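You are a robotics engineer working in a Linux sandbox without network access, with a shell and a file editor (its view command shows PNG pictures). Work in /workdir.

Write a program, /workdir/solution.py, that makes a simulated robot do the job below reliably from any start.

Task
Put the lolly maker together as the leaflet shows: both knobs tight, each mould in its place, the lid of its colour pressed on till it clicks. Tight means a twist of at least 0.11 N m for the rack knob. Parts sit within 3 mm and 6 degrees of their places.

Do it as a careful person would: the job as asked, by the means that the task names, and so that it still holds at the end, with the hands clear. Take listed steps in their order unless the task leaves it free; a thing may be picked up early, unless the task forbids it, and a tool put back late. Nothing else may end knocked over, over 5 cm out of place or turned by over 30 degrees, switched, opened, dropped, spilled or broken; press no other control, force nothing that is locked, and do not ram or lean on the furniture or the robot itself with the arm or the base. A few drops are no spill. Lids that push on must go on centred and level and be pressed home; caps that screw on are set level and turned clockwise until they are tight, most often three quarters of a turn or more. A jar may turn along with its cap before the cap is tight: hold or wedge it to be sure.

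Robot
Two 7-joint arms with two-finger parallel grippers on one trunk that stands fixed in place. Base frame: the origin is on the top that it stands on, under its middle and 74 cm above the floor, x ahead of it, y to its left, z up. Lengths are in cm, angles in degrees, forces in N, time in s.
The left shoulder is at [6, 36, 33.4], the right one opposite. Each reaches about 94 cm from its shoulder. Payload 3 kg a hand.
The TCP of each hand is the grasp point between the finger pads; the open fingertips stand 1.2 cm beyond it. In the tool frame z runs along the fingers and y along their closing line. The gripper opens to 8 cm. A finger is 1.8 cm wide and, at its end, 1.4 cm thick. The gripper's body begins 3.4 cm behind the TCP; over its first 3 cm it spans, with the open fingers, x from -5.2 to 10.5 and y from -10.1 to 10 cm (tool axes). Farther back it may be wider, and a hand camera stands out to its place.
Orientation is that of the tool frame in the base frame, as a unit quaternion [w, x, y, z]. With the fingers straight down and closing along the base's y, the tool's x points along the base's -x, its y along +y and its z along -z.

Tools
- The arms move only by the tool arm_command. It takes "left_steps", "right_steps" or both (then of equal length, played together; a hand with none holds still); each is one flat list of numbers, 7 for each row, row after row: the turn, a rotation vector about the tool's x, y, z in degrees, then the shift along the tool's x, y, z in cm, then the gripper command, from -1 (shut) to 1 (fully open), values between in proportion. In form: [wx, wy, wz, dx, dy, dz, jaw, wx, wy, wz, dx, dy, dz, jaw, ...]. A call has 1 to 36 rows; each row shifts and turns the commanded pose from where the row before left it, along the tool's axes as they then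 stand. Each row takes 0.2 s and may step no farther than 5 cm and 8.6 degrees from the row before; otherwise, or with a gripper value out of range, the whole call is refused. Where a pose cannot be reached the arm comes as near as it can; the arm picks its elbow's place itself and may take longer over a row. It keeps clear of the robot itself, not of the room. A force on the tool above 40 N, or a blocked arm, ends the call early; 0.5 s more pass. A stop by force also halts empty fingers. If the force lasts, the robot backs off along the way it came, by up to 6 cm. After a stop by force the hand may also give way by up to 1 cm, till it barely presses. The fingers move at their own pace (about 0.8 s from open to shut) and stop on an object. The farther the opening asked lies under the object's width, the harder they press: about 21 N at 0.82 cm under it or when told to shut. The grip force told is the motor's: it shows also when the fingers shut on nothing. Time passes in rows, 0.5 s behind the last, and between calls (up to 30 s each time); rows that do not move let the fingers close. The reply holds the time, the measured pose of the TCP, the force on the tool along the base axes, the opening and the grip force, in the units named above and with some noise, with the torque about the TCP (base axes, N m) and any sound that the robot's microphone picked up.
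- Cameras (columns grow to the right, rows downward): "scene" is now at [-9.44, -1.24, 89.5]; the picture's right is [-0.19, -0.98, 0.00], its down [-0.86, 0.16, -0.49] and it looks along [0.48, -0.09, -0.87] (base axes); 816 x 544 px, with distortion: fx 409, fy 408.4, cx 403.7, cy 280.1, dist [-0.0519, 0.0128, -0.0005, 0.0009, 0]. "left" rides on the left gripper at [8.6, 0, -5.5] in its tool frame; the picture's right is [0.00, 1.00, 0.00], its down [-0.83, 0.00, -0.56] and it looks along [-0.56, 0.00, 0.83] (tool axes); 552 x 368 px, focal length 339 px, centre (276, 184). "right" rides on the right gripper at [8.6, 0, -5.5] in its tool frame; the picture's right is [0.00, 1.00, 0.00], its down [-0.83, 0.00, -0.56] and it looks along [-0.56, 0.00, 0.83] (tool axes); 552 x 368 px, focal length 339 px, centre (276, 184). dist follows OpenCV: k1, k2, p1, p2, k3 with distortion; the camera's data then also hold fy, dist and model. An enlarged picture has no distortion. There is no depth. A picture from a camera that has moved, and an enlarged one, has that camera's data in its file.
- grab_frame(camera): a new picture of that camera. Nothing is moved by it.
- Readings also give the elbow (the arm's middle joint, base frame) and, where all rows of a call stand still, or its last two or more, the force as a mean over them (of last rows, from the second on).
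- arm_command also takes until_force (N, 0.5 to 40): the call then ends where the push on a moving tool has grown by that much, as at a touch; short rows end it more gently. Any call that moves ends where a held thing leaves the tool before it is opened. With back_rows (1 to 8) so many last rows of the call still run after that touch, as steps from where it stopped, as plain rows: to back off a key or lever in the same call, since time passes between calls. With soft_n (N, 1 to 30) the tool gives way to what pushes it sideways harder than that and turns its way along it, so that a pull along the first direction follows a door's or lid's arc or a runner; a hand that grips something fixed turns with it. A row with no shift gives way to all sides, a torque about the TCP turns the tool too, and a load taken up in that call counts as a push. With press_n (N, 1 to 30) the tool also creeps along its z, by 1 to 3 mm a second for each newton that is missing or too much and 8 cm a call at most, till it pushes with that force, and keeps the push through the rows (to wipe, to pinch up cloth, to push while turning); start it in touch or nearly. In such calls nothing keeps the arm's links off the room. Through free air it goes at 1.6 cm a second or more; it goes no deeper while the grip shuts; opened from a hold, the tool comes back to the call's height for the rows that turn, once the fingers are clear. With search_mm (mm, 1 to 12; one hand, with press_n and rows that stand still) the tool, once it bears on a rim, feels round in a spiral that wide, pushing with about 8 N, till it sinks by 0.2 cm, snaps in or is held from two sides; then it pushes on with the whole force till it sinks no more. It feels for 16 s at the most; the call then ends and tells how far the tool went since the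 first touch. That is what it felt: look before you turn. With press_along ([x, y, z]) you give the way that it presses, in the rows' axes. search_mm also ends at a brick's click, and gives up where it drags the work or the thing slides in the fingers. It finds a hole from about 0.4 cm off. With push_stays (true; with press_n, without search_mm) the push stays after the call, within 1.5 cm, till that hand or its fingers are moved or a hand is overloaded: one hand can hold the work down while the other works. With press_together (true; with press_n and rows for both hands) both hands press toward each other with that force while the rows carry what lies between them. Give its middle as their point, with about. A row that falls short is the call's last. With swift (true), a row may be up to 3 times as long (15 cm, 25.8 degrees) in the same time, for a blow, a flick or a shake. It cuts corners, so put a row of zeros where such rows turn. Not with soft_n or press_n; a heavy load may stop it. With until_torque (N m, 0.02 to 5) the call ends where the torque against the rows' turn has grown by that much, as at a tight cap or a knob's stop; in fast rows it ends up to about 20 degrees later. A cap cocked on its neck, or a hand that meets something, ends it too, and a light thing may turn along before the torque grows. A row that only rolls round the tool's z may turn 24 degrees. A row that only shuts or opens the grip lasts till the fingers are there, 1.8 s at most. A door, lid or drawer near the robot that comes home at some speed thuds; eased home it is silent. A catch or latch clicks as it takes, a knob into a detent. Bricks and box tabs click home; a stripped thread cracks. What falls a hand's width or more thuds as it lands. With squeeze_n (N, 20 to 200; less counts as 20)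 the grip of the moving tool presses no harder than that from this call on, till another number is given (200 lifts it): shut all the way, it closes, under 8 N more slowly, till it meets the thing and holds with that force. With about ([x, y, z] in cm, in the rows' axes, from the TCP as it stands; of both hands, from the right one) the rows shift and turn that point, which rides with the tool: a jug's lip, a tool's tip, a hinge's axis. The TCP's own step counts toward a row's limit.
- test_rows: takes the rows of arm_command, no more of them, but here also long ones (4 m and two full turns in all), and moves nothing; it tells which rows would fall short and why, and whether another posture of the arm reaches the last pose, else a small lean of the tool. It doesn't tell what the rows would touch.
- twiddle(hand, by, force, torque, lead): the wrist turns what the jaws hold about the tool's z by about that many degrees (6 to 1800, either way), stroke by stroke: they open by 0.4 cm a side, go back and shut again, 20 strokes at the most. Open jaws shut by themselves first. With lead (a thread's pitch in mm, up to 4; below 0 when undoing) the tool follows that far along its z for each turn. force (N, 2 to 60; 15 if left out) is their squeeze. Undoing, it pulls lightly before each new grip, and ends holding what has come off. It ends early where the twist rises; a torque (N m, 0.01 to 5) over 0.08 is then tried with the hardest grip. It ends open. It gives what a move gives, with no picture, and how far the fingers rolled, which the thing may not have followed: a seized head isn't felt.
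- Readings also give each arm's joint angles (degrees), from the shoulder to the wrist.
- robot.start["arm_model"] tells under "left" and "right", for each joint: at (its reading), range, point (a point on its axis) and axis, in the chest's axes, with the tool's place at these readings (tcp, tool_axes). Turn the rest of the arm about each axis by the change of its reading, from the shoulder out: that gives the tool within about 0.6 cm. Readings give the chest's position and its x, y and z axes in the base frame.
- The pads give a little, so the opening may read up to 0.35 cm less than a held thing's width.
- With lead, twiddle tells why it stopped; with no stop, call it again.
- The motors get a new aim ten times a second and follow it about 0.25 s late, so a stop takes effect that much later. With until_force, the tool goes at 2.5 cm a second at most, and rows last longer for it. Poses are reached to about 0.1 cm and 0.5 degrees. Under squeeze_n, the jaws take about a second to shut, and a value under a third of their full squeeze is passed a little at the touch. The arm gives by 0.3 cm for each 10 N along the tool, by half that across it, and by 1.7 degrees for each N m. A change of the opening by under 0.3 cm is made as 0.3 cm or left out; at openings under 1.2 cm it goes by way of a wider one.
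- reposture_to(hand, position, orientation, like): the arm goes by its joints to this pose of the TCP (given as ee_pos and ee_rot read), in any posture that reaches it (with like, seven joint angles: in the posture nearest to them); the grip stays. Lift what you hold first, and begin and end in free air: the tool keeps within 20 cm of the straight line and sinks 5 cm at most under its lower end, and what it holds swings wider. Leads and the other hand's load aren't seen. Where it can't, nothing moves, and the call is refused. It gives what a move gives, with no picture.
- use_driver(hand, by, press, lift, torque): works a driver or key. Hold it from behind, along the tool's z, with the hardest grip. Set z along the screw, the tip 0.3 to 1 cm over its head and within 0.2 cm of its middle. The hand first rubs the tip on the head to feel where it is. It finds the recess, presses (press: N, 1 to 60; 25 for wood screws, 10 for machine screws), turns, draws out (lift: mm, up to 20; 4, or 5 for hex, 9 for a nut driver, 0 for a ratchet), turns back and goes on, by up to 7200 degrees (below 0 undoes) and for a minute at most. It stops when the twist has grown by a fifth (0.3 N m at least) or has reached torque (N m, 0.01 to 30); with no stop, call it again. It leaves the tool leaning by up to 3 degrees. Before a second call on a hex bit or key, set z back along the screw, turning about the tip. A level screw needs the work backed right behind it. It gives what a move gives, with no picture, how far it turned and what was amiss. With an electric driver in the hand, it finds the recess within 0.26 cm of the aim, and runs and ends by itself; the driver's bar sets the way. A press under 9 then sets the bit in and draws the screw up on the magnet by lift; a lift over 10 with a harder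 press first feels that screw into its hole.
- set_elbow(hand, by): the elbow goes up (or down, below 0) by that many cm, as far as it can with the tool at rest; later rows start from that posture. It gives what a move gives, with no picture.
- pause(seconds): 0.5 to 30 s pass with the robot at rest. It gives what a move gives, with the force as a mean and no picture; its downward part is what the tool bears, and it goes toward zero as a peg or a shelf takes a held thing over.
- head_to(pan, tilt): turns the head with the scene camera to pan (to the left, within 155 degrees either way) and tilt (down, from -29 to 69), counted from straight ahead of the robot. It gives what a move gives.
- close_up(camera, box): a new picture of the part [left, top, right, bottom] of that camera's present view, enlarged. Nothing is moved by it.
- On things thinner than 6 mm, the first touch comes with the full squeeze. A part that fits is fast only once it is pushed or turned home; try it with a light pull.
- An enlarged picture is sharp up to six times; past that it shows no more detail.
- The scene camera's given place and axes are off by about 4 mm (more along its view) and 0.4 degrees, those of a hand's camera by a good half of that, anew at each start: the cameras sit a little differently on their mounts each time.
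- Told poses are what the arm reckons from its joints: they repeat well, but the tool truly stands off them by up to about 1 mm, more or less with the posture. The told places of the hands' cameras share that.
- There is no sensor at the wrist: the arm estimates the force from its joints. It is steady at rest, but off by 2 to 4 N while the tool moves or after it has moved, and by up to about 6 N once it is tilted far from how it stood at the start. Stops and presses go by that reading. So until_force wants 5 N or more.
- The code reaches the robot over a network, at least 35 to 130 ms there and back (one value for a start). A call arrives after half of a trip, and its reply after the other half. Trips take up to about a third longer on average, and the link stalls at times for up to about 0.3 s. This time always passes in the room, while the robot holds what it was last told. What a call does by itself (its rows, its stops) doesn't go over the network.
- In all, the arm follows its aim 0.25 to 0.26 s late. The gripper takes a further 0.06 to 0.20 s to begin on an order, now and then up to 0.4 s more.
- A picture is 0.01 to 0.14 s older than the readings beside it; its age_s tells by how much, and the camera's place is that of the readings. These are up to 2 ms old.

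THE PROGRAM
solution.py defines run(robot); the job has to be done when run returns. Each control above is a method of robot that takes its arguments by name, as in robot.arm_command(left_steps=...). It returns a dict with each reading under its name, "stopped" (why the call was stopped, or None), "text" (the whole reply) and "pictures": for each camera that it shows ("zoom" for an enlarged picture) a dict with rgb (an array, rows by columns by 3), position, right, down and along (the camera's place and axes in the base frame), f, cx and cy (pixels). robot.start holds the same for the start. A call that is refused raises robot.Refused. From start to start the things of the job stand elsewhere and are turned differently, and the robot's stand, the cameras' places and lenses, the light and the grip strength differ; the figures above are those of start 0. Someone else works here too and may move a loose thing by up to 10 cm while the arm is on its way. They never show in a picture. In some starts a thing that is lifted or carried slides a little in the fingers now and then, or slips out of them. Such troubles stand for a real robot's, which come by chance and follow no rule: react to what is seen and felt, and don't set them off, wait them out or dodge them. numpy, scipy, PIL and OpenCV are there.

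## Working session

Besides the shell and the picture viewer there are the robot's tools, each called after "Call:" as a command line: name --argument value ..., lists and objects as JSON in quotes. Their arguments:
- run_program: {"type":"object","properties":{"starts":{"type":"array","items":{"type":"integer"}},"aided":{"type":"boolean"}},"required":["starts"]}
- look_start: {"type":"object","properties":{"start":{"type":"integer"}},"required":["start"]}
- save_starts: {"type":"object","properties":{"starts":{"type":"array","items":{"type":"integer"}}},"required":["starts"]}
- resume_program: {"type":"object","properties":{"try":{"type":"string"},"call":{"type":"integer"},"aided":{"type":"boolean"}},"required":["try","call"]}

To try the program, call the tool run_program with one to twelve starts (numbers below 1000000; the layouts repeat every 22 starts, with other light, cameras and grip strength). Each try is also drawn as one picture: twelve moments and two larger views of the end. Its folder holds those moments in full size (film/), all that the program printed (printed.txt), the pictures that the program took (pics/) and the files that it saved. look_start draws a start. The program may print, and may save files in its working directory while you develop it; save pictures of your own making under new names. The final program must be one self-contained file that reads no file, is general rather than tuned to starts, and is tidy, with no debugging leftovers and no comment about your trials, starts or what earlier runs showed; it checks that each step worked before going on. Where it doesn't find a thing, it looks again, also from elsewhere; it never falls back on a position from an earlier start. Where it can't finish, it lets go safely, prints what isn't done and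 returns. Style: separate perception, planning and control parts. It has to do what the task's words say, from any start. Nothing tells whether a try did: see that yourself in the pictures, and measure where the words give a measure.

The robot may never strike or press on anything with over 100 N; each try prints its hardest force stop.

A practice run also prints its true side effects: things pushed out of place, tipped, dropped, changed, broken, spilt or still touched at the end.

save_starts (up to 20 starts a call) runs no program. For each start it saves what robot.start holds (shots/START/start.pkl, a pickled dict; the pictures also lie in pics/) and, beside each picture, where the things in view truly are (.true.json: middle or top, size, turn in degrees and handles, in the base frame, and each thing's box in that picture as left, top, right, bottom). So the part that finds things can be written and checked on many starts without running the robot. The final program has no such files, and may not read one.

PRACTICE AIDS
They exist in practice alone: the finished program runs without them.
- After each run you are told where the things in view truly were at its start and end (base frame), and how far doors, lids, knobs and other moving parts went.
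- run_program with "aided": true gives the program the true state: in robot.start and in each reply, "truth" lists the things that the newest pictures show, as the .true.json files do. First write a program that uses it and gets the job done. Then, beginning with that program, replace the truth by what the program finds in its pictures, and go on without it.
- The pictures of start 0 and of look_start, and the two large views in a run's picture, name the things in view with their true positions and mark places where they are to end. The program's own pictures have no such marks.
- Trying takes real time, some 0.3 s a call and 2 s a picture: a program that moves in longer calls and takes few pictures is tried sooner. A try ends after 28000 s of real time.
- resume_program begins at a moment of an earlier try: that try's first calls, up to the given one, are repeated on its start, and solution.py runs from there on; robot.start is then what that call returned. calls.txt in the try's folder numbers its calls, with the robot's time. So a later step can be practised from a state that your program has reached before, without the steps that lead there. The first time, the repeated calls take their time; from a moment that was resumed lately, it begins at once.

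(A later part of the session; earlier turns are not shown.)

```bash
cd /workdir; ls runs | tail -20; cat lg.sh; wc -l src/* solution.py; grep -n "slipped\|floor\|missed" runs/042_start227/printed.txt | head -20
```

```text
038_start187
039_start157
040_start200
040_start203
040_start209
040_start210
040_start214
040_start217
040_start219
041_start209
041_start48
041_start51
041_start58
042_start220
042_start223
042_start224
042_start226
042_start227
042_start231
042_start234
#!/bin/bash
# lg.sh run from to  : log lines between times, without stock/large
awk -v a=$2 -v b=$3 '{t=substr($1,2)+0; if(t>=a&&t<=b)print}' /workdir/$1/log.txt | grep -v " stock \| large " | grep -v "^[^ ]* *[a-z_]* *{.stops so far[^}]*N.}$" | sed 's/-0\.0,/0,/g; s/-0\.0\]/0]/g; s/\.0,/,/g; s/, /,/g; s/   */ /g' | sed -E 's/([0-9]\.[0-9]{2})[0-9]+/\1/g' | sed 's/STOP stopped in row/STOP row/; s/the force on the tool changed by as much as was asked/force/; s/arm_command //' | cut -c1-${4:-170}
   221 src/00_base.py
    76 src/05_things.py
   336 src/10_views.py
   494 src/12_search.py
    41 src/15_world.py
   262 src/20_kin.py
   360 src/25_grips.py
   124 src/30_control.py
    64 src/32_motion.py
    41 src/35_eyes.py
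   293 src/40_scout.py
   373 src/45_handler.py
   193 src/50_job.py
  2911 solution.py
  5789 total
1:Trouble with the right knob: the knob slipped out of the left hand.
```

```bash
cd /workdir; cat runs/042_start227/printed.txt | head -30; ls runs/042_start227; grep -n "slipped\|Trouble\|trouble" runs/042_start227/log.txt | head
```

```text
Trouble with the right knob: the knob slipped out of the left hand.
Trouble with the right knob: no knob for it is to be found.
Trouble with the right knob: no knob for it is to be found.
Trouble with the right knob: no knob for it is to be found.
Trouble with the right knob: no knob for it is to be found.
Trouble with the right knob: no knob for it is to be found.
Trouble with the right knob: no knob for it is to be found.
Trouble with the right knob: no knob for it is to be found.
Trouble with the right knob: no knob for it is to be found.
Trouble with the right knob: no knob for it is to be found.
Trouble with the right knob: no knob for it is to be found.
Not done: the right knob, the red mould at the back left, the yellow mould at the back middle, the green mould at the back right, the green mould at the front left, the red mould at the front middle, the yellow mould at the front right, the red lid at the back left, the yellow lid at the back middle, the green lid at the back right, the green lid at the front left, the red lid at the front middle, the yellow lid at the front right.
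calls.txt
film
film.png
k
log.txt
pics
printed.txt
solution.py
truth.pkl
232:[549] TROUBLE the knob slipped out of the left hand 
```

```bash
cd /workdir; cat src/45_handler.py
```

```text
# ======================================================================
# The job: handling the things
# ======================================================================

# For each kind: how far over its seat it first meets anything, may be let go, and may be seen to sit afterwards.
ENTRY = {"rack": STUD_TOP - POST_TOP, "knob": STUD_TOP - RACK_TOP, "mould": RACK_TOP - PLATE_TOP, "lid": 0.7}
SLACK = {"rack": 0.35, "knob": 0.85, "mould": 0.25, "lid": 0.45}
HIGHEST = {"rack": 0.6, "knob": 1.5, "mould": 0.45, "lid": 0.9}
NUDGES = [(0, 0, 0), *circle(0.17, 0, 6)[[0, 3, 1, 4, 2, 5]]]
SWING, NOTCH, MOST_STROKES = 140, 18, 13    # the wrist swings so far either way to turn a knob, notch by notch
TRIAL_LIFT = 3.4    # lifted by this much, a lid's stick is still in its mould and the mould still in the rack


class Handler:
    """Picks things up, passes them on, puts them in their places, screws and presses."""

    def __init__(self, scout, planner):
        self.scout, self.planner = scout, planner
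        self.eyes, self.motion, self.arms, self.world = scout.eyes, scout.motion, scout.arms, scout.world
        self.exits = {}    # for each hand that is down among the things, the shift that takes it out again
        self.grips, self.openings = {}, {}

    def hover(self, reach):
        """Travels to where the straight way to a pose begins, and comes to rest there."""
        self.motion.go(reach.hand, reach.q)
        self.openings[reach.hand] = reach.gap
        if reach.hand in self.world.held:
            self.arms.rest(reach.hand)
        else:
            self.arms.set_gap(reach.hand, reach.gap)

    def advance(self, hand, goal, way, force=7.0):
        """Goes straight in to the goal, or until it is stopped twice at one place; returns how far it stopped short."""
        arms, step, short = self.arms, 0.5, np.inf
        self.exits.setdefault(hand, (way, arms.pose(hand).p @ way))
        while True:
            stopped = self.motion.move(hand, goal, step, until_force=force)
            if not stopped:
                arms.settle(hand, goal, 0.08, 0.5)
            step, before, short = 0.25, short, norm(goal.p - arms.pose(hand).p)
            log("  advance", hand, "short", goal.p - arms.pose(hand).p, "force", arms.force(hand))  #DEV
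            if not stopped or short < 0.35 or short > before - 0.3:
                return short

    def enter(self, hand, goal, way):
        """Brings an empty hand to the goal."""
        self.exits[hand] = way, self.arms.pose(hand).p @ way
        self.motion.move(hand, goal.shifted(way * min(5.0, (self.arms.pose(hand).p - goal.p) @ way)), 1.5)
        if self.advance(hand, goal, way) > 0.4:
            raise Trouble(f"the {hand} hand is stopped on its way in")

    def withdraw(self, hand):
        if hand in self.exits:
            way, level = self.exits.pop(hand)
            pose = self.arms.pose(hand)
            rise = max(level - pose.p @ way, 0.1)
            rows = self.arms.rows_to(hand, pose.shifted(min(rise, 2.0) * way), 0.5)
            rows += self.arms.rows_to(hand, pose.shifted(rise * way), 1.3, pose.shifted(min(rise, 2.0) * way))
            self.arms.play(hand, rows)
            self.motion.check_grip(hand)

    def let_go(self, hand, gap):
        self.world.held.pop(hand, None)
        self.arms.set_gap(hand, gap)
        self.withdraw(hand)

    def clear(self, hand):
        """Takes a hand out from among the things; an empty one opens first."""
        self.motion.check_grip(hand)
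        if hand in self.exits and hand not in self.world.held:
            self.arms.set_gap(hand, self.openings[hand])
        self.withdraw(hand)

    def close_on(self, hand, width, thing):
        """Shuts the fingers on a thing; a part of the stand that turns out not to be there is forgotten."""
        self.arms.set_gap(hand, 0)
        gap = self.arms.gap(hand)
        log("  closed", hand, "gap", gap, "for", width, "force", self.arms.force(hand))  #DEV
        if gap < width / 2 and thing in self.world.mounted:
            self.world.mounted.remove(thing)
        if not max(width - 0.55, EMPTY) < gap < width + 0.7:
            self.clear(hand)
            raise Trouble(f"the {hand} hand has missed the {thing}")

    def take(self, thing, reach):
        """Closes on a thing where the reach has it, and notes it as held."""
        hand, grip = reach.hand, reach.grip
        self.enter(hand, reach.tool, reach.way)
        self.close_on(hand, grip.width, thing)
        self.grips[hand] = grip
        self.world.held[hand] = replace(thing, pose=grip.holds, views=())

    def pick(self, thing, reach, seat, shunned):
        """Lifts a loose thing and returns the hand that holds it."""
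        for tries_left in (2, 1, 0):
            log("pick", thing, thing.centre, "tilt", thing.pose.tilt, reach.hand, reach.grip.use, reach.grip.lean, reach.grip.width, reach.gap, "cost", reach.cost, reach.q)  #DEV
            self.motion.park(other_hand(reach.hand))
            self.hover(reach)
            site, before = thing.pose.local(reach.tool.p), thing
            thing = self.scout.confirm(before, reach.hand, len(shunned) < 2)
            if thing.kind == "rack":
                turned = norm(rotvec(before.pose.R.T @ thing.pose.R)) > 1.5
            else:    # the others are round
                site, turned = site * Z, angle_between(thing.pose.axis, before.pose.axis) > 4
            shift = thing.pose(site) - before.pose(site)
            if not tries_left or (norm(shift) < 0.35 and not turned):
                break
            reach = self.planner.pick(thing, seat, shunned)
            if not reach:
                raise Trouble(f"there is no grip on the {thing}")
        self.take(thing, replace(reach, tool=reach.tool.shifted(shift)))
        self.world.loose.remove(thing)
        self.withdraw(reach.hand)
        _TAG[0] = "held"  #DEV
        self.scout.check_held(reach.hand, [self.eyes.look(reach.hand)])
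        return reach.hand

    def pass_over(self, giver):
        """Passes a thing to the other hand; False if there is no way to."""
        world, arms, taker = self.world, self.arms, other_hand(giver)
        q = self.planner.meeting(giver)
        if q is None:
            return False
        self.motion.park(taker)
        self.motion.go(giver, q)
        arms.rest(giver)
        _TAG[0] = "pass"  #DEV
        self.scout.check_held(giver, [self.eyes.look(giver)])
        for tries_left in (1, 0):
            reach = self.planner.take_over(giver, arms.joints(giver))
            if not reach:
                return False
            log("pass", arms.pose(giver).p, arms.joints(giver), reach.tool.p, reach.q, reach.cost)  #DEV
            self.hover(reach)
            self.motion.check_grip(giver)
            before = world.in_hand(giver, arms.pose(giver))
            self.scout.check_held(giver, [self.eyes.look(giver), self.eyes.look(taker, before.centre, 18)])
            thing = world.in_hand(giver, arms.pose(giver))
            if not tries_left or angle_between(thing.pose.axis, before.pose.axis) < 6:
                break
        rot = swing(reach.tool.axis, -thing.pose.axis) @ reach.tool.R
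        self.grips[giver] = replace(self.grips[giver], use=MOVE)    # should the other hand miss it, it is put down
        self.take(thing, replace(reach, tool=Pose(thing.pose(reach.grip.tool.p), rot), way=thing.pose.axis))
        tool = arms.pose(giver)
        self.exits[giver] = -tool.axis, 7 - tool.p @ tool.axis
        self.let_go(giver, arms.gap(giver) + 2.4)
        self.withdraw(taker)
        return True

    def set_down(self, hand):
        """Puts a held thing on a free part of the table and returns it as it was let go."""
        arms = self.arms
        reach = self.planner.set_down(hand, self.world.held[hand], self.grips[hand].width)
        if not reach:
            raise Trouble(f"there is no room to put the {self.world.held[hand]} down")
        log("set down", hand, reach.tool.p)  #DEV
        self.motion.park(other_hand(hand))
        self.hover(reach)
        self.advance(hand, reach.tool, Z, force=5.0)
        thing = self.world.in_hand(hand, arms.pose(hand))
        self.let_go(hand, reach.gap)
        return thing

    def aim(self, hand, seat):
        """Looks, and returns the tool pose that puts the held thing in its seat, turned as it is now."""
        world = self.world
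        _TAG[0] = "aim"  #DEV
        view = self.eyes.look(hand)
        self.motion.check_grip(hand)
        self.scout.check_stand(view)
        self.scout.check_held(hand, [view])
        thing, target = world.in_hand(hand, self.arms.pose(hand)), world.stand.pose @ seat
        if thing.kind == "rack":
            target = target @ flat_pose(0, 0, 0, 180 * (thing.pose.R[:, 0] @ target.R[:, 0] < 0))
        else:
            target = Pose(target.p, swing(thing.pose.axis, Z) @ thing.pose.R)
        return tool_for(world.held[hand], target)

    def sight_stand(self, thing, reach, seat):
        """Looks at the stand from where the hand will bring a thing that is going to block its view."""
        placing = self.planner.place(reach.hand, thing.at(reach.grip.holds), seat, reach.grip.width, thing)
        if placing:
            self.motion.park(other_hand(reach.hand))
            self.hover(placing)
            _TAG[0] = "sight"  #DEV
            self.scout.check_stand(self.eyes.look(reach.hand))

    def place(self, hand, seat):
        """Puts the held thing in its seat and lets go; False if it cannot go there with this grip."""
        world = self.world
        for _ in range(3):
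            reach = self.planner.place(hand, world.held[hand], seat, self.grips[hand].width)
            if not reach:
                return False
            log("place", hand, reach.tool.p, "tilt", 180 - reach.tool.tilt, reach.gap, "cost", reach.cost, reach.q)  #DEV
            self.motion.park(other_hand(hand))
            self.hover(reach)
            goal = self.aim(hand, seat)
            if norm(goal.p - reach.tool.p) < 0.8 and norm(rotvec(goal.R.T @ reach.tool.R)) < 6:
                break
        self.put_in(hand, seat, goal, reach.gap)
        return True

    def put_in(self, hand, seat, goal, gap):
        """Lowers the held thing into its seat, presses it on if it is a lid, lets go and checks it."""
        thing, clicks = replace(self.world.held[hand], pose=seat), self.arms.clicks
        self.lower(hand, seat, goal)
        if thing.kind == "lid" and not thing.fast:
            self.press(hand, clicks)
        self.let_go(hand, gap)
        thing.fast |= thing.kind in ("rack", "mould") or (thing.kind == "lid" and self.arms.clicks > clicks)
        height = self.scout.check_seated(thing, hand)
        if height > HIGHEST[thing.kind] or (thing.kind == "knob" and height < KNOB_LOWEST):
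            raise Trouble(f"the {thing} does not sit at the right height")
        self.world.mounted.append(thing)

    def lower(self, hand, seat, goal):
        """Lowers the held thing into its seat, with a fresh look just over it and small shifts if it sticks.

        A thing that may have caught is never lifted out again, for the stand would come with it.
        """
        arms, kind = self.arms, self.world.held[hand].kind
        over = (ENTRY[kind] + 0.7) * Z
        self.exits.setdefault(hand, (Z, arms.pose(hand).p[2]))
        arms.move(hand, Pose((*goal.p[:2], arms.pose(hand).p[2]), goal.R), 1.0)
        if self.advance(hand, goal.shifted(over), Z) > 0.5:
            raise Trouble(f"the {kind} meets something over its place")
        goal, start = self.aim(hand, seat), over
        for nudge in NUDGES[:3 if kind == "knob" else None]:
            arms.settle(hand, goal.shifted(start + nudge))
            height = self.sink(hand, goal.shifted(nudge), SLACK[kind])
            if kind == "knob" and height > SLACK[kind]:
                height -= self.coax(hand)
            if height < SLACK[kind]:
                return
            start = (height + 0.35) * Z
        if kind != "knob" and height > ENTRY[kind] - 0.3:
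            raise Trouble(f"the {kind} does not go into its place")

    def sink(self, hand, goal, slack):
        """Goes down to the goal, or until the held thing is stopped twice at one height; returns that height."""
        arms, heights = self.arms, [np.inf]
        while len(heights) < 5:
            pose = arms.pose(hand)
            near = Pose((*goal.p[:2], min(goal.p[2] + slack + 0.55, pose.p[2] - 0.05)), goal.R)
            rows = arms.rows_to(hand, near, 0.35) + arms.rows_to(hand, goal.shifted(-0.1 * Z), 0.12, near)
            arms.play(hand, rows, until_force=5.5)
            self.motion.check_grip(hand)
            heights.append(arms.pose(hand).p[2] - goal.p[2])
            log("  sunk", arms.pose(hand).p - goal.p, "force", arms.force(hand))  #DEV
            if heights[-1] < slack or heights[-1] > heights[-2] - 0.15:
                break
        return heights[-1]

    def coax(self, hand):
        """Presses a knob that bears on its stud's tip, and if that fails feels round; returns how far it sank."""
        start = self.arms.pose(hand).p
        for options in ({}, {"search_mm": 3}):
            self.arms.press(hand, 8, **options)
            sunk = (start - self.arms.pose(hand).p)[2]
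            log("  coaxed", options, self.arms.pose(hand).p - start, "force", self.arms.force(hand))  #DEV
            if sunk > 0.3:
                break
        return sunk

    def press(self, hand, clicks):
        """Presses down, ever harder until there has been a click."""
        arms = self.arms
        for force in (12, 20, 30):
            arms.press(hand, force)
            log("  press", force, arms.pose(hand).p, arms.force(hand))  #DEV
            if arms.clicks > clicks:
                break

    def reseat(self, lid):
        """Lifts a lid that has not clicked a little way: either its mould comes along, or it is pressed on afresh."""
        world, arms = self.world, self.arms
        at, seat = lid.pose((0, 0, 2.2)), lid.pose
        reach = cheapest(self.planner.at_stand(hand, at, range(0, 360, 15), 3.4) for hand in HANDS)
        if not reach:
            raise Trouble(f"there is no way to the {lid}")
        hand = reach.hand
        self.motion.park(other_hand(hand))
        self.grasp_stand(reach, at, 1.45, lid)
        world.mounted.remove(lid)
        world.held[hand] = lid.at(arms.pose(hand).inverse() @ world.stand.pose @ seat)
        self.grips[hand] = Grip(PLACE, world.held[hand].pose.inverse(), 1.45, reach.gap, 0.0)
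        arms.move(hand, arms.pose(hand).shifted(TRIAL_LIFT * Z), 0.5)
        goal = self.aim(hand, seat)
        world.held[hand].fast = self.scout.is_lifted(world.seated("mould", seat.shifted(-MOULD_HEIGHT * Z)), hand)
        self.put_in(hand, seat, goal, reach.gap)
        if not world.seated("lid", seat).fast:
            raise Trouble(f"the {lid} does not click")

    def grasp_stand(self, reach, at, width, thing):
        """Closes a hand on a part of the stand."""
        self.hover(reach)
        _TAG[0] = "grasp"  #DEV
        self.scout.check_stand(self.eyes.look(reach.hand))
        self.enter(reach.hand, Pose(self.world.stand.pose(at), reach.tool.R), Z)
        self.close_on(reach.hand, width, thing)

    def screw(self, knob):
        """Screws a knob down until it is tight, while the other hand holds the stand by the far end."""
        world, arms = self.world, self.arms
        at = knob.pose((0, 0, FINGERTIP + 0.65))    # the turning fingers have to stay well over the rack
        far = vec(-knob.pose.p[0], 0, POST_TOP + 0.55)
        hold = self.planner.to_hold(far, at)
        if not hold:
            raise Trouble("the stand cannot be held")
        holder, hand = hold.hand, other_hand(hold.hand)
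        self.motion.park(hand)
        self.grasp_stand(hold, far, KNOB_WIDTH, world.stand)
        reach = self.planner.to_knob(hand, at, arms.joints(holder))
        if not reach:
            self.motion.barred[holder].append(hold.q)
            raise Trouble("there is no way to the knob")
        log("screw", hand, reach.q, hold.q)  #DEV
        self.grasp_stand(reach, at, KNOB_WIDTH, knob)
        tight = self.wind_down(hand, knob)
        self.let_go(hand, reach.gap if arms.gap(hand) > EMPTY else 0)
        height = self.scout.check_seated(knob, hand)
        knob.fast = bool(tight) and abs(height) < 0.35
        self.let_go(holder, hold.gap)
        if tight is False and height < -0.1:
            print("A knob lies on the rack and turns freely, so it is upside down.")
            world.mounted.remove(knob)
            world.loose.append(turned_over(world.on_stand(knob.at(knob.pose.shifted(-KNOB_CHAMFER * Z)))))
        elif not knob.fast:
            raise Trouble("the knob is not down and tight")

    def wind_down(self, hand, knob):
        """Turns the gripped knob: True once it is tight, False if it goes on turning freely, None if the grip is lost.

        The wrist feels twist too coarsely to tell when it is tight. But when the knob's corners prise
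        the shut fingers apart, the twist is well over what is asked for. The stroke ends there,
        since a knob that goes on slipping walks out of the pads; a fresh grip confirms it.
        """
        arms, middle, prised = self.arms, self.arms.pose(hand).p, 0
        for _ in range(MOST_STROKES):
            arms.set_gap(hand, KNOB_WIDTH + 1.3)
            arms.roll(hand, -KNOB_FACET * ((arms.rolled(hand) + SWING) // KNOB_FACET))
            tool = arms.pose(hand)
            arms.settle(hand, Pose(middle, swing(tool.axis, -Z) @ tool.R), 0.08, 0.6)
            self.grip_flats(hand, knob)
            least = arms.gap(hand)
            for _ in np.arange(arms.rolled(hand), SWING, NOTCH):
                if arms.roll(hand, NOTCH) or arms.gap(hand) < KNOB_FLATS - 0.2:
                    return None
                log("    rolled", arms.gap(hand), arms.pose(hand).p - middle, arms.force(hand), arms.force(other_hand(hand)), arms.reply[hand + "_torque"][2], arms.joints(hand).round())  #DEV
                least = min(least, arms.gap(hand))
                if arms.gap(hand) > least + 0.09:
                    prised += 1
                    break
            else:
                prised = 0
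            if prised == 2:
                return True
        return False

    def grip_flats(self, hand, knob):
        """Shuts the fingers on two flats of a knob; the opening tells how far they are off, but not which way."""
        arms, off = self.arms, 0.0
        self.close_on(hand, KNOB_WIDTH, knob)
        for other_way in (False, True) * 2:
            if arms.gap(hand) < KNOB_FLATS + 0.05:
                break
            off = -2 * off if other_way else KNOB_FACET / 2 - np.degrees(np.arccos(min(arms.gap(hand) / KNOB_WIDTH, 1)))
            arms.set_gap(hand, KNOB_WIDTH + 1.0)
            arms.roll(hand, off)
            self.close_on(hand, KNOB_WIDTH, knob)
```

```bash
cd /workdir; cat src/50_job.py src/30_control.py src/32_motion.py src/35_eyes.py
```

```text
# ======================================================================
# The job: the leaflet's steps
# ======================================================================

@dataclass(eq=False)
class Step:
    kind: str
    colour: str
    seat: Pose      # in the stand's frame
    name: str
    failures: int = 0
    shunned: list = field(default_factory=list)    # the tool poses of grips that came to nothing

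    def takes(self, thing):
        return (thing.kind, thing.colour) == (self.kind, self.colour)


def leaflet_steps(plan):
    places = [f"{row} {column}" for row in ("back", "front") for column in ("left", "middle", "right")]
    steps = [Step("rack", "blue", Pose((0, 0, POST_TOP)), "the rack")]
    steps += [Step("knob", "blue", Pose((*stud, RACK_TOP)), f"the {side} knob")
              for stud, side in zip(STUDS, ("left", "right"))]
    for kind, z in (("mould", PLATE_TOP), ("lid", PLATE_TOP + MOULD_HEIGHT)):
        steps += [Step(kind, colour, Pose((*seat, z)), f"the {colour} {kind} at the {place}")
                  for colour, seat, place in zip(plan, SEATS, places)]
    return steps


class Job:
    PATIENCE = 10    # failures allowed in one step

    def __init__(self, robot):
        self.arms, self.world = Arms(robot), World()
        self.motion = Motion(self.arms, self.world)
        self.scout, self.planner = Scout(Eyes(self.arms), self.motion), Planner(self.motion)
        self.handler = Handler(self.scout, self.planner)
        self.steps, self.doubtful = [], None

    def left_to_do(self):
        seated = [self.world.seated(step.kind, step.seat) for step in self.steps]
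        return [step for step, thing in zip(self.steps, seated) if not (thing and thing.fast)]

    def run(self):
        self.scout.get_bearings()
        self.steps = leaflet_steps(self.scout.plan)
        self.survey()
        for _ in range(3):
            if not self.work_through():
                return
            _TAG[0] = "audit"  #DEV
            self.survey([self.world.stand.centre + 5 * Z])
            log("AUDIT", [step.name for step in self.left_to_do()])  #DEV

    def work_through(self):
        """Does the steps that are left, in their order; False if there are none, or if one keeps failing."""
        if not self.left_to_do():
            return False
        while self.left_to_do():
            step = self.left_to_do()[0]
            log("STEP", step.name)  #DEV
            try:
                self.work_on(step)
            except MISHAPS as trouble:
                print(f"Trouble with {step.name}: {trouble}.")
                log("TROUBLE", trouble, "" if isinstance(trouble, Trouble) else __import__("traceback").format_exc())  #DEV
                step.failures += 1
                if step.failures > self.PATIENCE:
                    return False
                self.recover(step)
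        return True

    def work_on(self, step):
        """Takes one step a stage further."""
        world, handler = self.world, self.handler
        seated, self.motion.leeway = world.seated(step.kind, step.seat), 0.0
        if world.held:
            self.deliver(step, next(iter(world.held)))
        elif seated:
            self.doubtful = world.on_stand(seated).centre
            (handler.screw if step.kind == "knob" else handler.reseat)(seated)
        else:
            self.fetch(step)

    def picks(self, step, things):
        """The ways to pick up a part for a step, or else something that is in the way: (thing, reach, seat)."""
        world, planner = self.world, self.planner

        def ways_to(candidates, seat):
            reaches = [(thing, planner.pick(thing, seat, step.shunned), seat) for thing in candidates]
            return [choice for choice in reaches if choice[1]]

        strays = ways_to([thing for thing in world.loose if world.is_on_stand(thing) and thing not in things], None)
        direct = strays or ways_to(things, step.seat)
        cost = min((reach.cost for _, reach, _ in direct), default=np.inf)
        if strays or cost < AWKWARD:
            return direct
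        return ways_to([other for thing in things for other in planner.in_the_way(thing, cost - 1.5)], None) or direct

    def fetch(self, step):
        """Makes the easiest of the picks for a step."""
        world = self.world
        things = [thing for thing in world.loose if step.takes(thing)]
        self.doubtful = things[0].centre if things else None
        for self.motion.leeway in (0.0, 1.2, 2.4):
            choices = self.picks(step, things)
            if choices:
                break
        else:
            raise Trouble(f"no {step.kind} for it is to be {'got at' if things else 'found'}")
        thing, reach, seat = min(choices, key=lambda choice: choice[1].cost - 30 * world.is_on_stand(choice[0]))
        if thing.kind == "rack" and seat:
            self.doubtful = world.stand.centre
            self.handler.sight_stand(thing, reach, seat)
        self.doubtful = thing.centre
        try:
            hand = self.handler.pick(thing, reach, seat, step.shunned)
        except Trouble:
            step.shunned.append(reach.tool)
            raise
        self.doubtful = None
        if seat is None:
            self.put_aside(step, hand)

    def deliver(self, step, hand):
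        """Brings a held thing to its place, by way of the other hand or of the table if its grip asks for that."""
        handler, held = self.handler, self.world.held[hand]
        use = handler.grips[hand].use if step.takes(held) else MOVE
        self.doubtful = self.world.stand.pose(step.seat.p)
        if not ((use == PLACE and handler.place(hand, step.seat)) or (use == PASS and handler.pass_over(hand))):
            self.put_aside(step, hand)

    def put_aside(self, step, hand):
        step.failures += 1
        thing = self.handler.set_down(hand)
        if thing.kind == "knob" and thing.pose.tilt > 170:    # looking round would not show which way up it is
            self.world.loose.append(thing)
        else:
            self.survey([thing.centre])
        if step.failures > self.PATIENCE:
            raise Trouble("the parts have been moved about too often")

    def clear_hands(self):
        for hand in HANDS:
            try:
                self.handler.clear(hand)
            except Trouble as trouble:
                print(f"While clearing the hands: {trouble}.")

    def survey(self, doubtful=(), thorough=False):
        """Looks round, and notes any loose part that turns out to sit in its place."""
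        world = self.world
        self.scout.survey(doubtful, thorough)
        for step, thing in itertools.product(self.steps, list(world.loose)):
            off = (world.stand.pose @ step.seat).local(thing.pose.p)
            if (step.takes(thing) and not world.seated(step.kind, step.seat) and thing.pose.tilt < 8
                    and norm(off[:2]) < 0.4 and abs(off[2]) < SLACK[step.kind] + 0.15):
                world.loose.remove(thing)
                world.mounted.append(Thing(step.kind, step.colour, step.seat, fast=step.kind in ("rack", "mould")))

    def recover(self, step):
        self.clear_hands()
        lost = not any(map(step.takes, [*self.world.loose, *self.world.held.values()])) and step.failures > 1
        try:
            self.survey([] if self.doubtful is None else [self.doubtful], lost)
        except MISHAPS as trouble:
            print(f"While looking round: {trouble}.")
            log("TROUBLE looking", trouble, "" if isinstance(trouble, Trouble) else __import__("traceback").format_exc())  #DEV

    def finish(self):
        """Puts down whatever is still held and takes the hands well clear."""
        self.clear_hands()
        for hand in HANDS:
            try:
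                if hand in self.world.held:
                    self.handler.set_down(hand)
                self.motion.park(hand)
            except Trouble as trouble:
                print(f"While finishing: {trouble}.")


def run(robot):
    job = Job(robot)
    _begin(robot, job)  #DEV
    try:
        job.run()
    except MISHAPS as trouble:
        print(f"Giving up: {trouble}.")
        log("GIVING UP", __import__("traceback").format_exc())  #DEV
    job.finish()
    left = [step.name for step in job.left_to_do()] if job.steps else ["the whole job"]
    print(f"Not done: {', '.join(left)}." if left else "The lolly maker is put together.")


# ======================================================================
# Control
# ======================================================================

def other_hand(hand):
    return HANDS[1 - HANDS.index(hand)]


class Arms:
    """Moves the two arms and keeps their latest readings."""

    def __init__(self, robot):
        self.robot, self.reply = robot, robot.start
        chest = vec(*robot.start["chest position"])
        self.chains = {hand: Chain(robot.start["arm_model"][hand], chest) for hand in HANDS}
        self.clicks = 0
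        self.jaw = {hand: min(self.gap(hand) / 4 - 1, 1.0) for hand in HANDS}

    def pose(self, hand):
        w, x, y, z = self.reply[f"{hand}_ee_rot"]
        return Pose(self.reply[f"{hand}_ee_pos"], Rotation.from_quat((x, y, z, w)).as_matrix())

    def joints(self, hand):
        return vec(*self.reply[f"{hand}_joint angles"])

    def gap(self, hand):
        return self.reply[f"{hand}_finger_gap"]

    def force(self, hand):
        return vec(*self.reply[f"{hand}_contact_force"])

    def call(self, name, **arguments):
        """Runs one control and returns why it stopped early, if it did."""
        try:
            reply = getattr(self.robot, name)(**arguments)
        except self.robot.Refused as refusal:
            raise Trouble(f"{name} was refused: {refusal}") from None
        self.reply = reply
        self.clicks += any(sound in str(reply.get("heard")) for sound in ("snap", "click"))
        _T[0] = reply["t"]; _extra = {k: v for k, v in reply.items() if k not in self.robot.start and not any(w in k for w in ("joints allow", "truth", "mean", "stopped", "stops so far"))}  #DEV
        if reply["stopped"] or _extra: log("   ", name, "STOP" if reply["stopped"] else "", (reply["stopped"] or "").split(";")[0], _extra or "")  #DEV
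        return reply["stopped"]

    def rows_to(self, hand, goal, step, start=None, turn_step=6.0):
        """Rows along the straight line from the start, or the present pose, to the goal."""
        start = start or self.pose(hand)
        whole_turn, whole_shift = rotvec(start.R.T @ goal.R), goal.p - start.p
        count = int(max(1, np.ceil(norm(whole_shift) / step), np.ceil(norm(whole_turn) / turn_step)))
        return [[*(whole_turn / count), *(whole_shift / count @ start.R @ turn(whole_turn, k / count)), self.jaw[hand]]
                for k in range(count)]

    def would_meet_itself(self, hand, goal):
        """Asks the robot whether the arm's own links bar it from a tool pose, in whatever posture."""
        steps = [float(value) for row in self.rows_to(hand, goal, 100, turn_step=100) for value in row]
        text = self.robot.test_rows(**{f"{hand}_steps": steps})["text"]
        log("    test", hand, goal.p, goal.axis, text[27:230])  #DEV
        return "no clear posture" in text and "other arm" not in text

    def still_rows(self, hand, count):
        return [[0, 0, 0, 0, 0, 0, self.jaw[hand]]] * count

    def rest(self, hand):
        return self.play(hand, self.still_rows(hand, 1))

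    def press(self, hand, force, **options):
        """Presses straight down."""
        down = -Z @ self.pose(hand).R
        return self.play(hand, self.still_rows(hand, 6), press_n=force, press_along=down.tolist(), **options)

    def play(self, hand, rows, **options):
        for first in range(0, len(rows), 36):
            steps = [float(value) for row in rows[first:first + 36] for value in row]
            stopped = self.call("arm_command", **{f"{hand}_steps": steps}, **options)
            if stopped:
                return stopped
        return None

    def move(self, hand, goal, step=2.0, **options):
        return self.play(hand, self.rows_to(hand, goal, step), **options)

    def rolled(self, hand):
        """How far the wrist has rolled, about the tool's z, from the middle of its range."""
        chain = self.chains[hand]
        return (self.joints(hand) - (chain.low + chain.high) / 2)[6] * np.sign(chain.axes[6] @ chain.tool.axis)

    def roll(self, hand, degrees):
        count = int(abs(degrees) / 23) + 1
        return self.play(hand, [[0, 0, degrees / count, 0, 0, 0, self.jaw[hand]]] * count)

    def trace(self, hand, poses, step=2.0):
        legs = itertools.pairwise([self.pose(hand), *poses])
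        return self.play(hand, [row for start, goal in legs for row in self.rows_to(hand, goal, step, start)])

    def settle(self, hand, goal, within=0.04, degrees=0.2):
        """Trims the pose with small moves until it is the goal."""
        for _ in range(4):
            pose = self.pose(hand)
            if norm(goal.p - pose.p) < within and norm(rotvec(pose.R.T @ goal.R)) < degrees:
                break
            self.play(hand, self.rows_to(hand, goal, 1.0) + self.still_rows(hand, 1))

    def set_gap(self, hand, gap):
        self.jaw[hand] = float(np.clip(gap / 4 - 1, -1, 1))
        self.rest(hand)

    def take_posture(self, hand, q):
        """Goes by the joints, in pieces short enough to keep to the straight way between two postures."""
        chain, start = self.chains[hand], self.joints(hand)
        pieces = int(np.max(np.abs(q - start) / (35, 30, 45, 35, 60, 45, 120))) + 1
        for before, via in itertools.pairwise(np.linspace(start, q, pieces + 1)):
            pose = chain.pose(via)
            x, y, z, w = Rotation.from_matrix(pose.R).as_quat().tolist()
            try:
                stopped = self.call("reposture_to", hand=hand, position=pose.p.tolist(), orientation=[w, x, y, z],
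                                    like=via.tolist())
            except Trouble:
                log("    reposture refused", self.joints(hand), via, str(__import__("sys").exc_info()[1])[-110:])  #DEV
                stopped = self.trace(hand, [chain.pose(step) for step in np.linspace(before, via, 4)[1:]])
            if np.abs(self.joints(hand) - via).max() > 15: log("    posture differs", via, self.joints(hand))  #DEV
            if stopped:
                return stopped
        return None


class Motion:
    """Takes the arms round the things on the table."""

    PARKED = vec(-30, -15, 0, 105, 0, 88, -20)

    def __init__(self, arms, world):
        self.arms, self.world = arms, world
        self.barred = {hand: [] for hand in HANDS}    # the postures that an arm has failed to get to
        self.leeway = 0.0    # how much nearer than usual the hands may come to the arms' feet

    def space(self, hand, other_q=None, load=None):
        """The room for one arm, with the other one where it is or at other_q."""
        other, chains, world = other_hand(hand), self.arms.chains, self.world
        other_q = self.arms.joints(other) if other_q is None else other_q
        things = world.others()
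        if other in world.held:
            things.append(world.held[other].at(chains[other].pose(other_q) @ world.held[other].pose))
        return Space(chains[hand], solids_of(things) + world.keep_out, world.ceiling, chains[other], other_q,
                     load or world.held.get(hand), self.barred[hand], self.leeway)

    def check_grip(self, hand):
        if hand in self.world.held and self.arms.gap(hand) < EMPTY:
            raise Trouble(f"the {self.world.held.pop(hand)} slipped out of the {hand} hand")

    def move(self, hand, goal, step, **options):
        """Goes straight to a tool pose and returns why it stopped early; a blocked arm is not tried that way again."""
        stopped = self.arms.move(hand, goal, step, **options)
        self.check_grip(hand)
        if stopped and "blocked" in stopped:
            self.barred[hand].append(self.arms.joints(hand))
            raise Trouble(f"the {hand} arm is blocked")
        return stopped

    def go(self, hand, q):
        """Moves one arm to a posture."""
        arms, failure = self.arms, "does not arrive"
        goal = arms.chains[hand].pose(q)
        for _ in range(3):
            path = self.space(hand).path(arms.joints(hand), q)
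            if path is None:
                failure = "finds no way"
                break
            stopped = next(filter(None, (arms.take_posture(hand, via) for via in path)), None)
            self.check_grip(hand)
            if stopped and ("force" in stopped or "blocked" in stopped):
                failure = "met something on its way"
                break
            pose = arms.pose(hand)
            if norm(pose.p - goal.p) < 0.7 and norm(rotvec(pose.R.T @ goal.R)) < 3:
                return
        self.barred[hand].append(q)
        raise Trouble(f"the {hand} arm {failure}")

    def park(self, hand):
        if np.abs(self.arms.joints(hand) - self.PARKED).max() > 8:
            self.go(hand, self.PARKED)

    def choices(self, hand, poses, costs):
        """The cost and posture of each way to any of the tool poses, the cheapest first, with the other arm parked."""
        index, q, effort = self.space(hand, self.PARKED).postures(poses, self.arms.joints(hand))
        easy = self.arms.chains[hand].margin(q) > 6
        return sorted(zip((np.take(costs, index) + effort)[easy], q[easy]), key=lambda choice: choice[0])


class Eyes:
    """Takes the pictures."""

    def __init__(self, arms):
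        self.arms = arms
        self.cameras = {name: Camera(name, 0.6 if name == "scene" else 0.25) for name in ("scene", *HANDS)}

    def look(self, name, at=None, width=None):
        """A view from a camera; with at and width, enlarged to show that many cm round that point."""
        robot = self.arms.robot
        if at is None:
            picture = robot.grab_frame(camera=name)["pictures"][name]
        else:
            picture = robot.close_up(camera=name, box=self._box(name, at, width))["pictures"]["zoom"]
        view = View(picture, self.cameras[name])
        mask = self._robot_outline(name)
        view.mask_robot(*mask)
        _keep(view, picture, name, ([(b.pose.p, b.pose.R, b.half) for b in mask[0]], *mask[1:]))  #DEV
        return view

    def _box(self, name, at, width):
        lens = self.arms.robot.start["pictures"][name]
        eye = self.arms.pose(name) @ CAMERA_IN_TOOL if name in HANDS else told_pose(lens)
        size, point = vec(*lens["rgb"].shape[1::-1]), eye.local(at)
        scale = lens["f"] / max(point[2], 1.0)
        half = size / 2 * np.clip(scale * width / size[0], 1 / 6, 1)
        middle = np.clip(vec(lens["cx"], lens["cy"]) + scale * point[:2], half, size - half)
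        return [*map(float, middle - half), *map(float, middle + half)]

    def _robot_outline(self, name):
        """The boxes and balls that cover what a camera may see of the robot."""
        arms, boxes = self.arms, []
        centres, radii = [MAST[1].pose((0, 0, z)) for z in range(0, 80, 4)], [4.5] * 20
        for hand, chain in arms.chains.items():
            shown = chain.link < (4 if hand == name else 7)
            boxes += hand_boxes(arms.pose(hand), arms.gap(hand), body=hand != name)
            centres += list(chain.balls(arms.joints(hand))[0, shown])
            radii += list(chain.radii[shown] + 1.2 * (hand != name))
        return boxes, centres, radii
```

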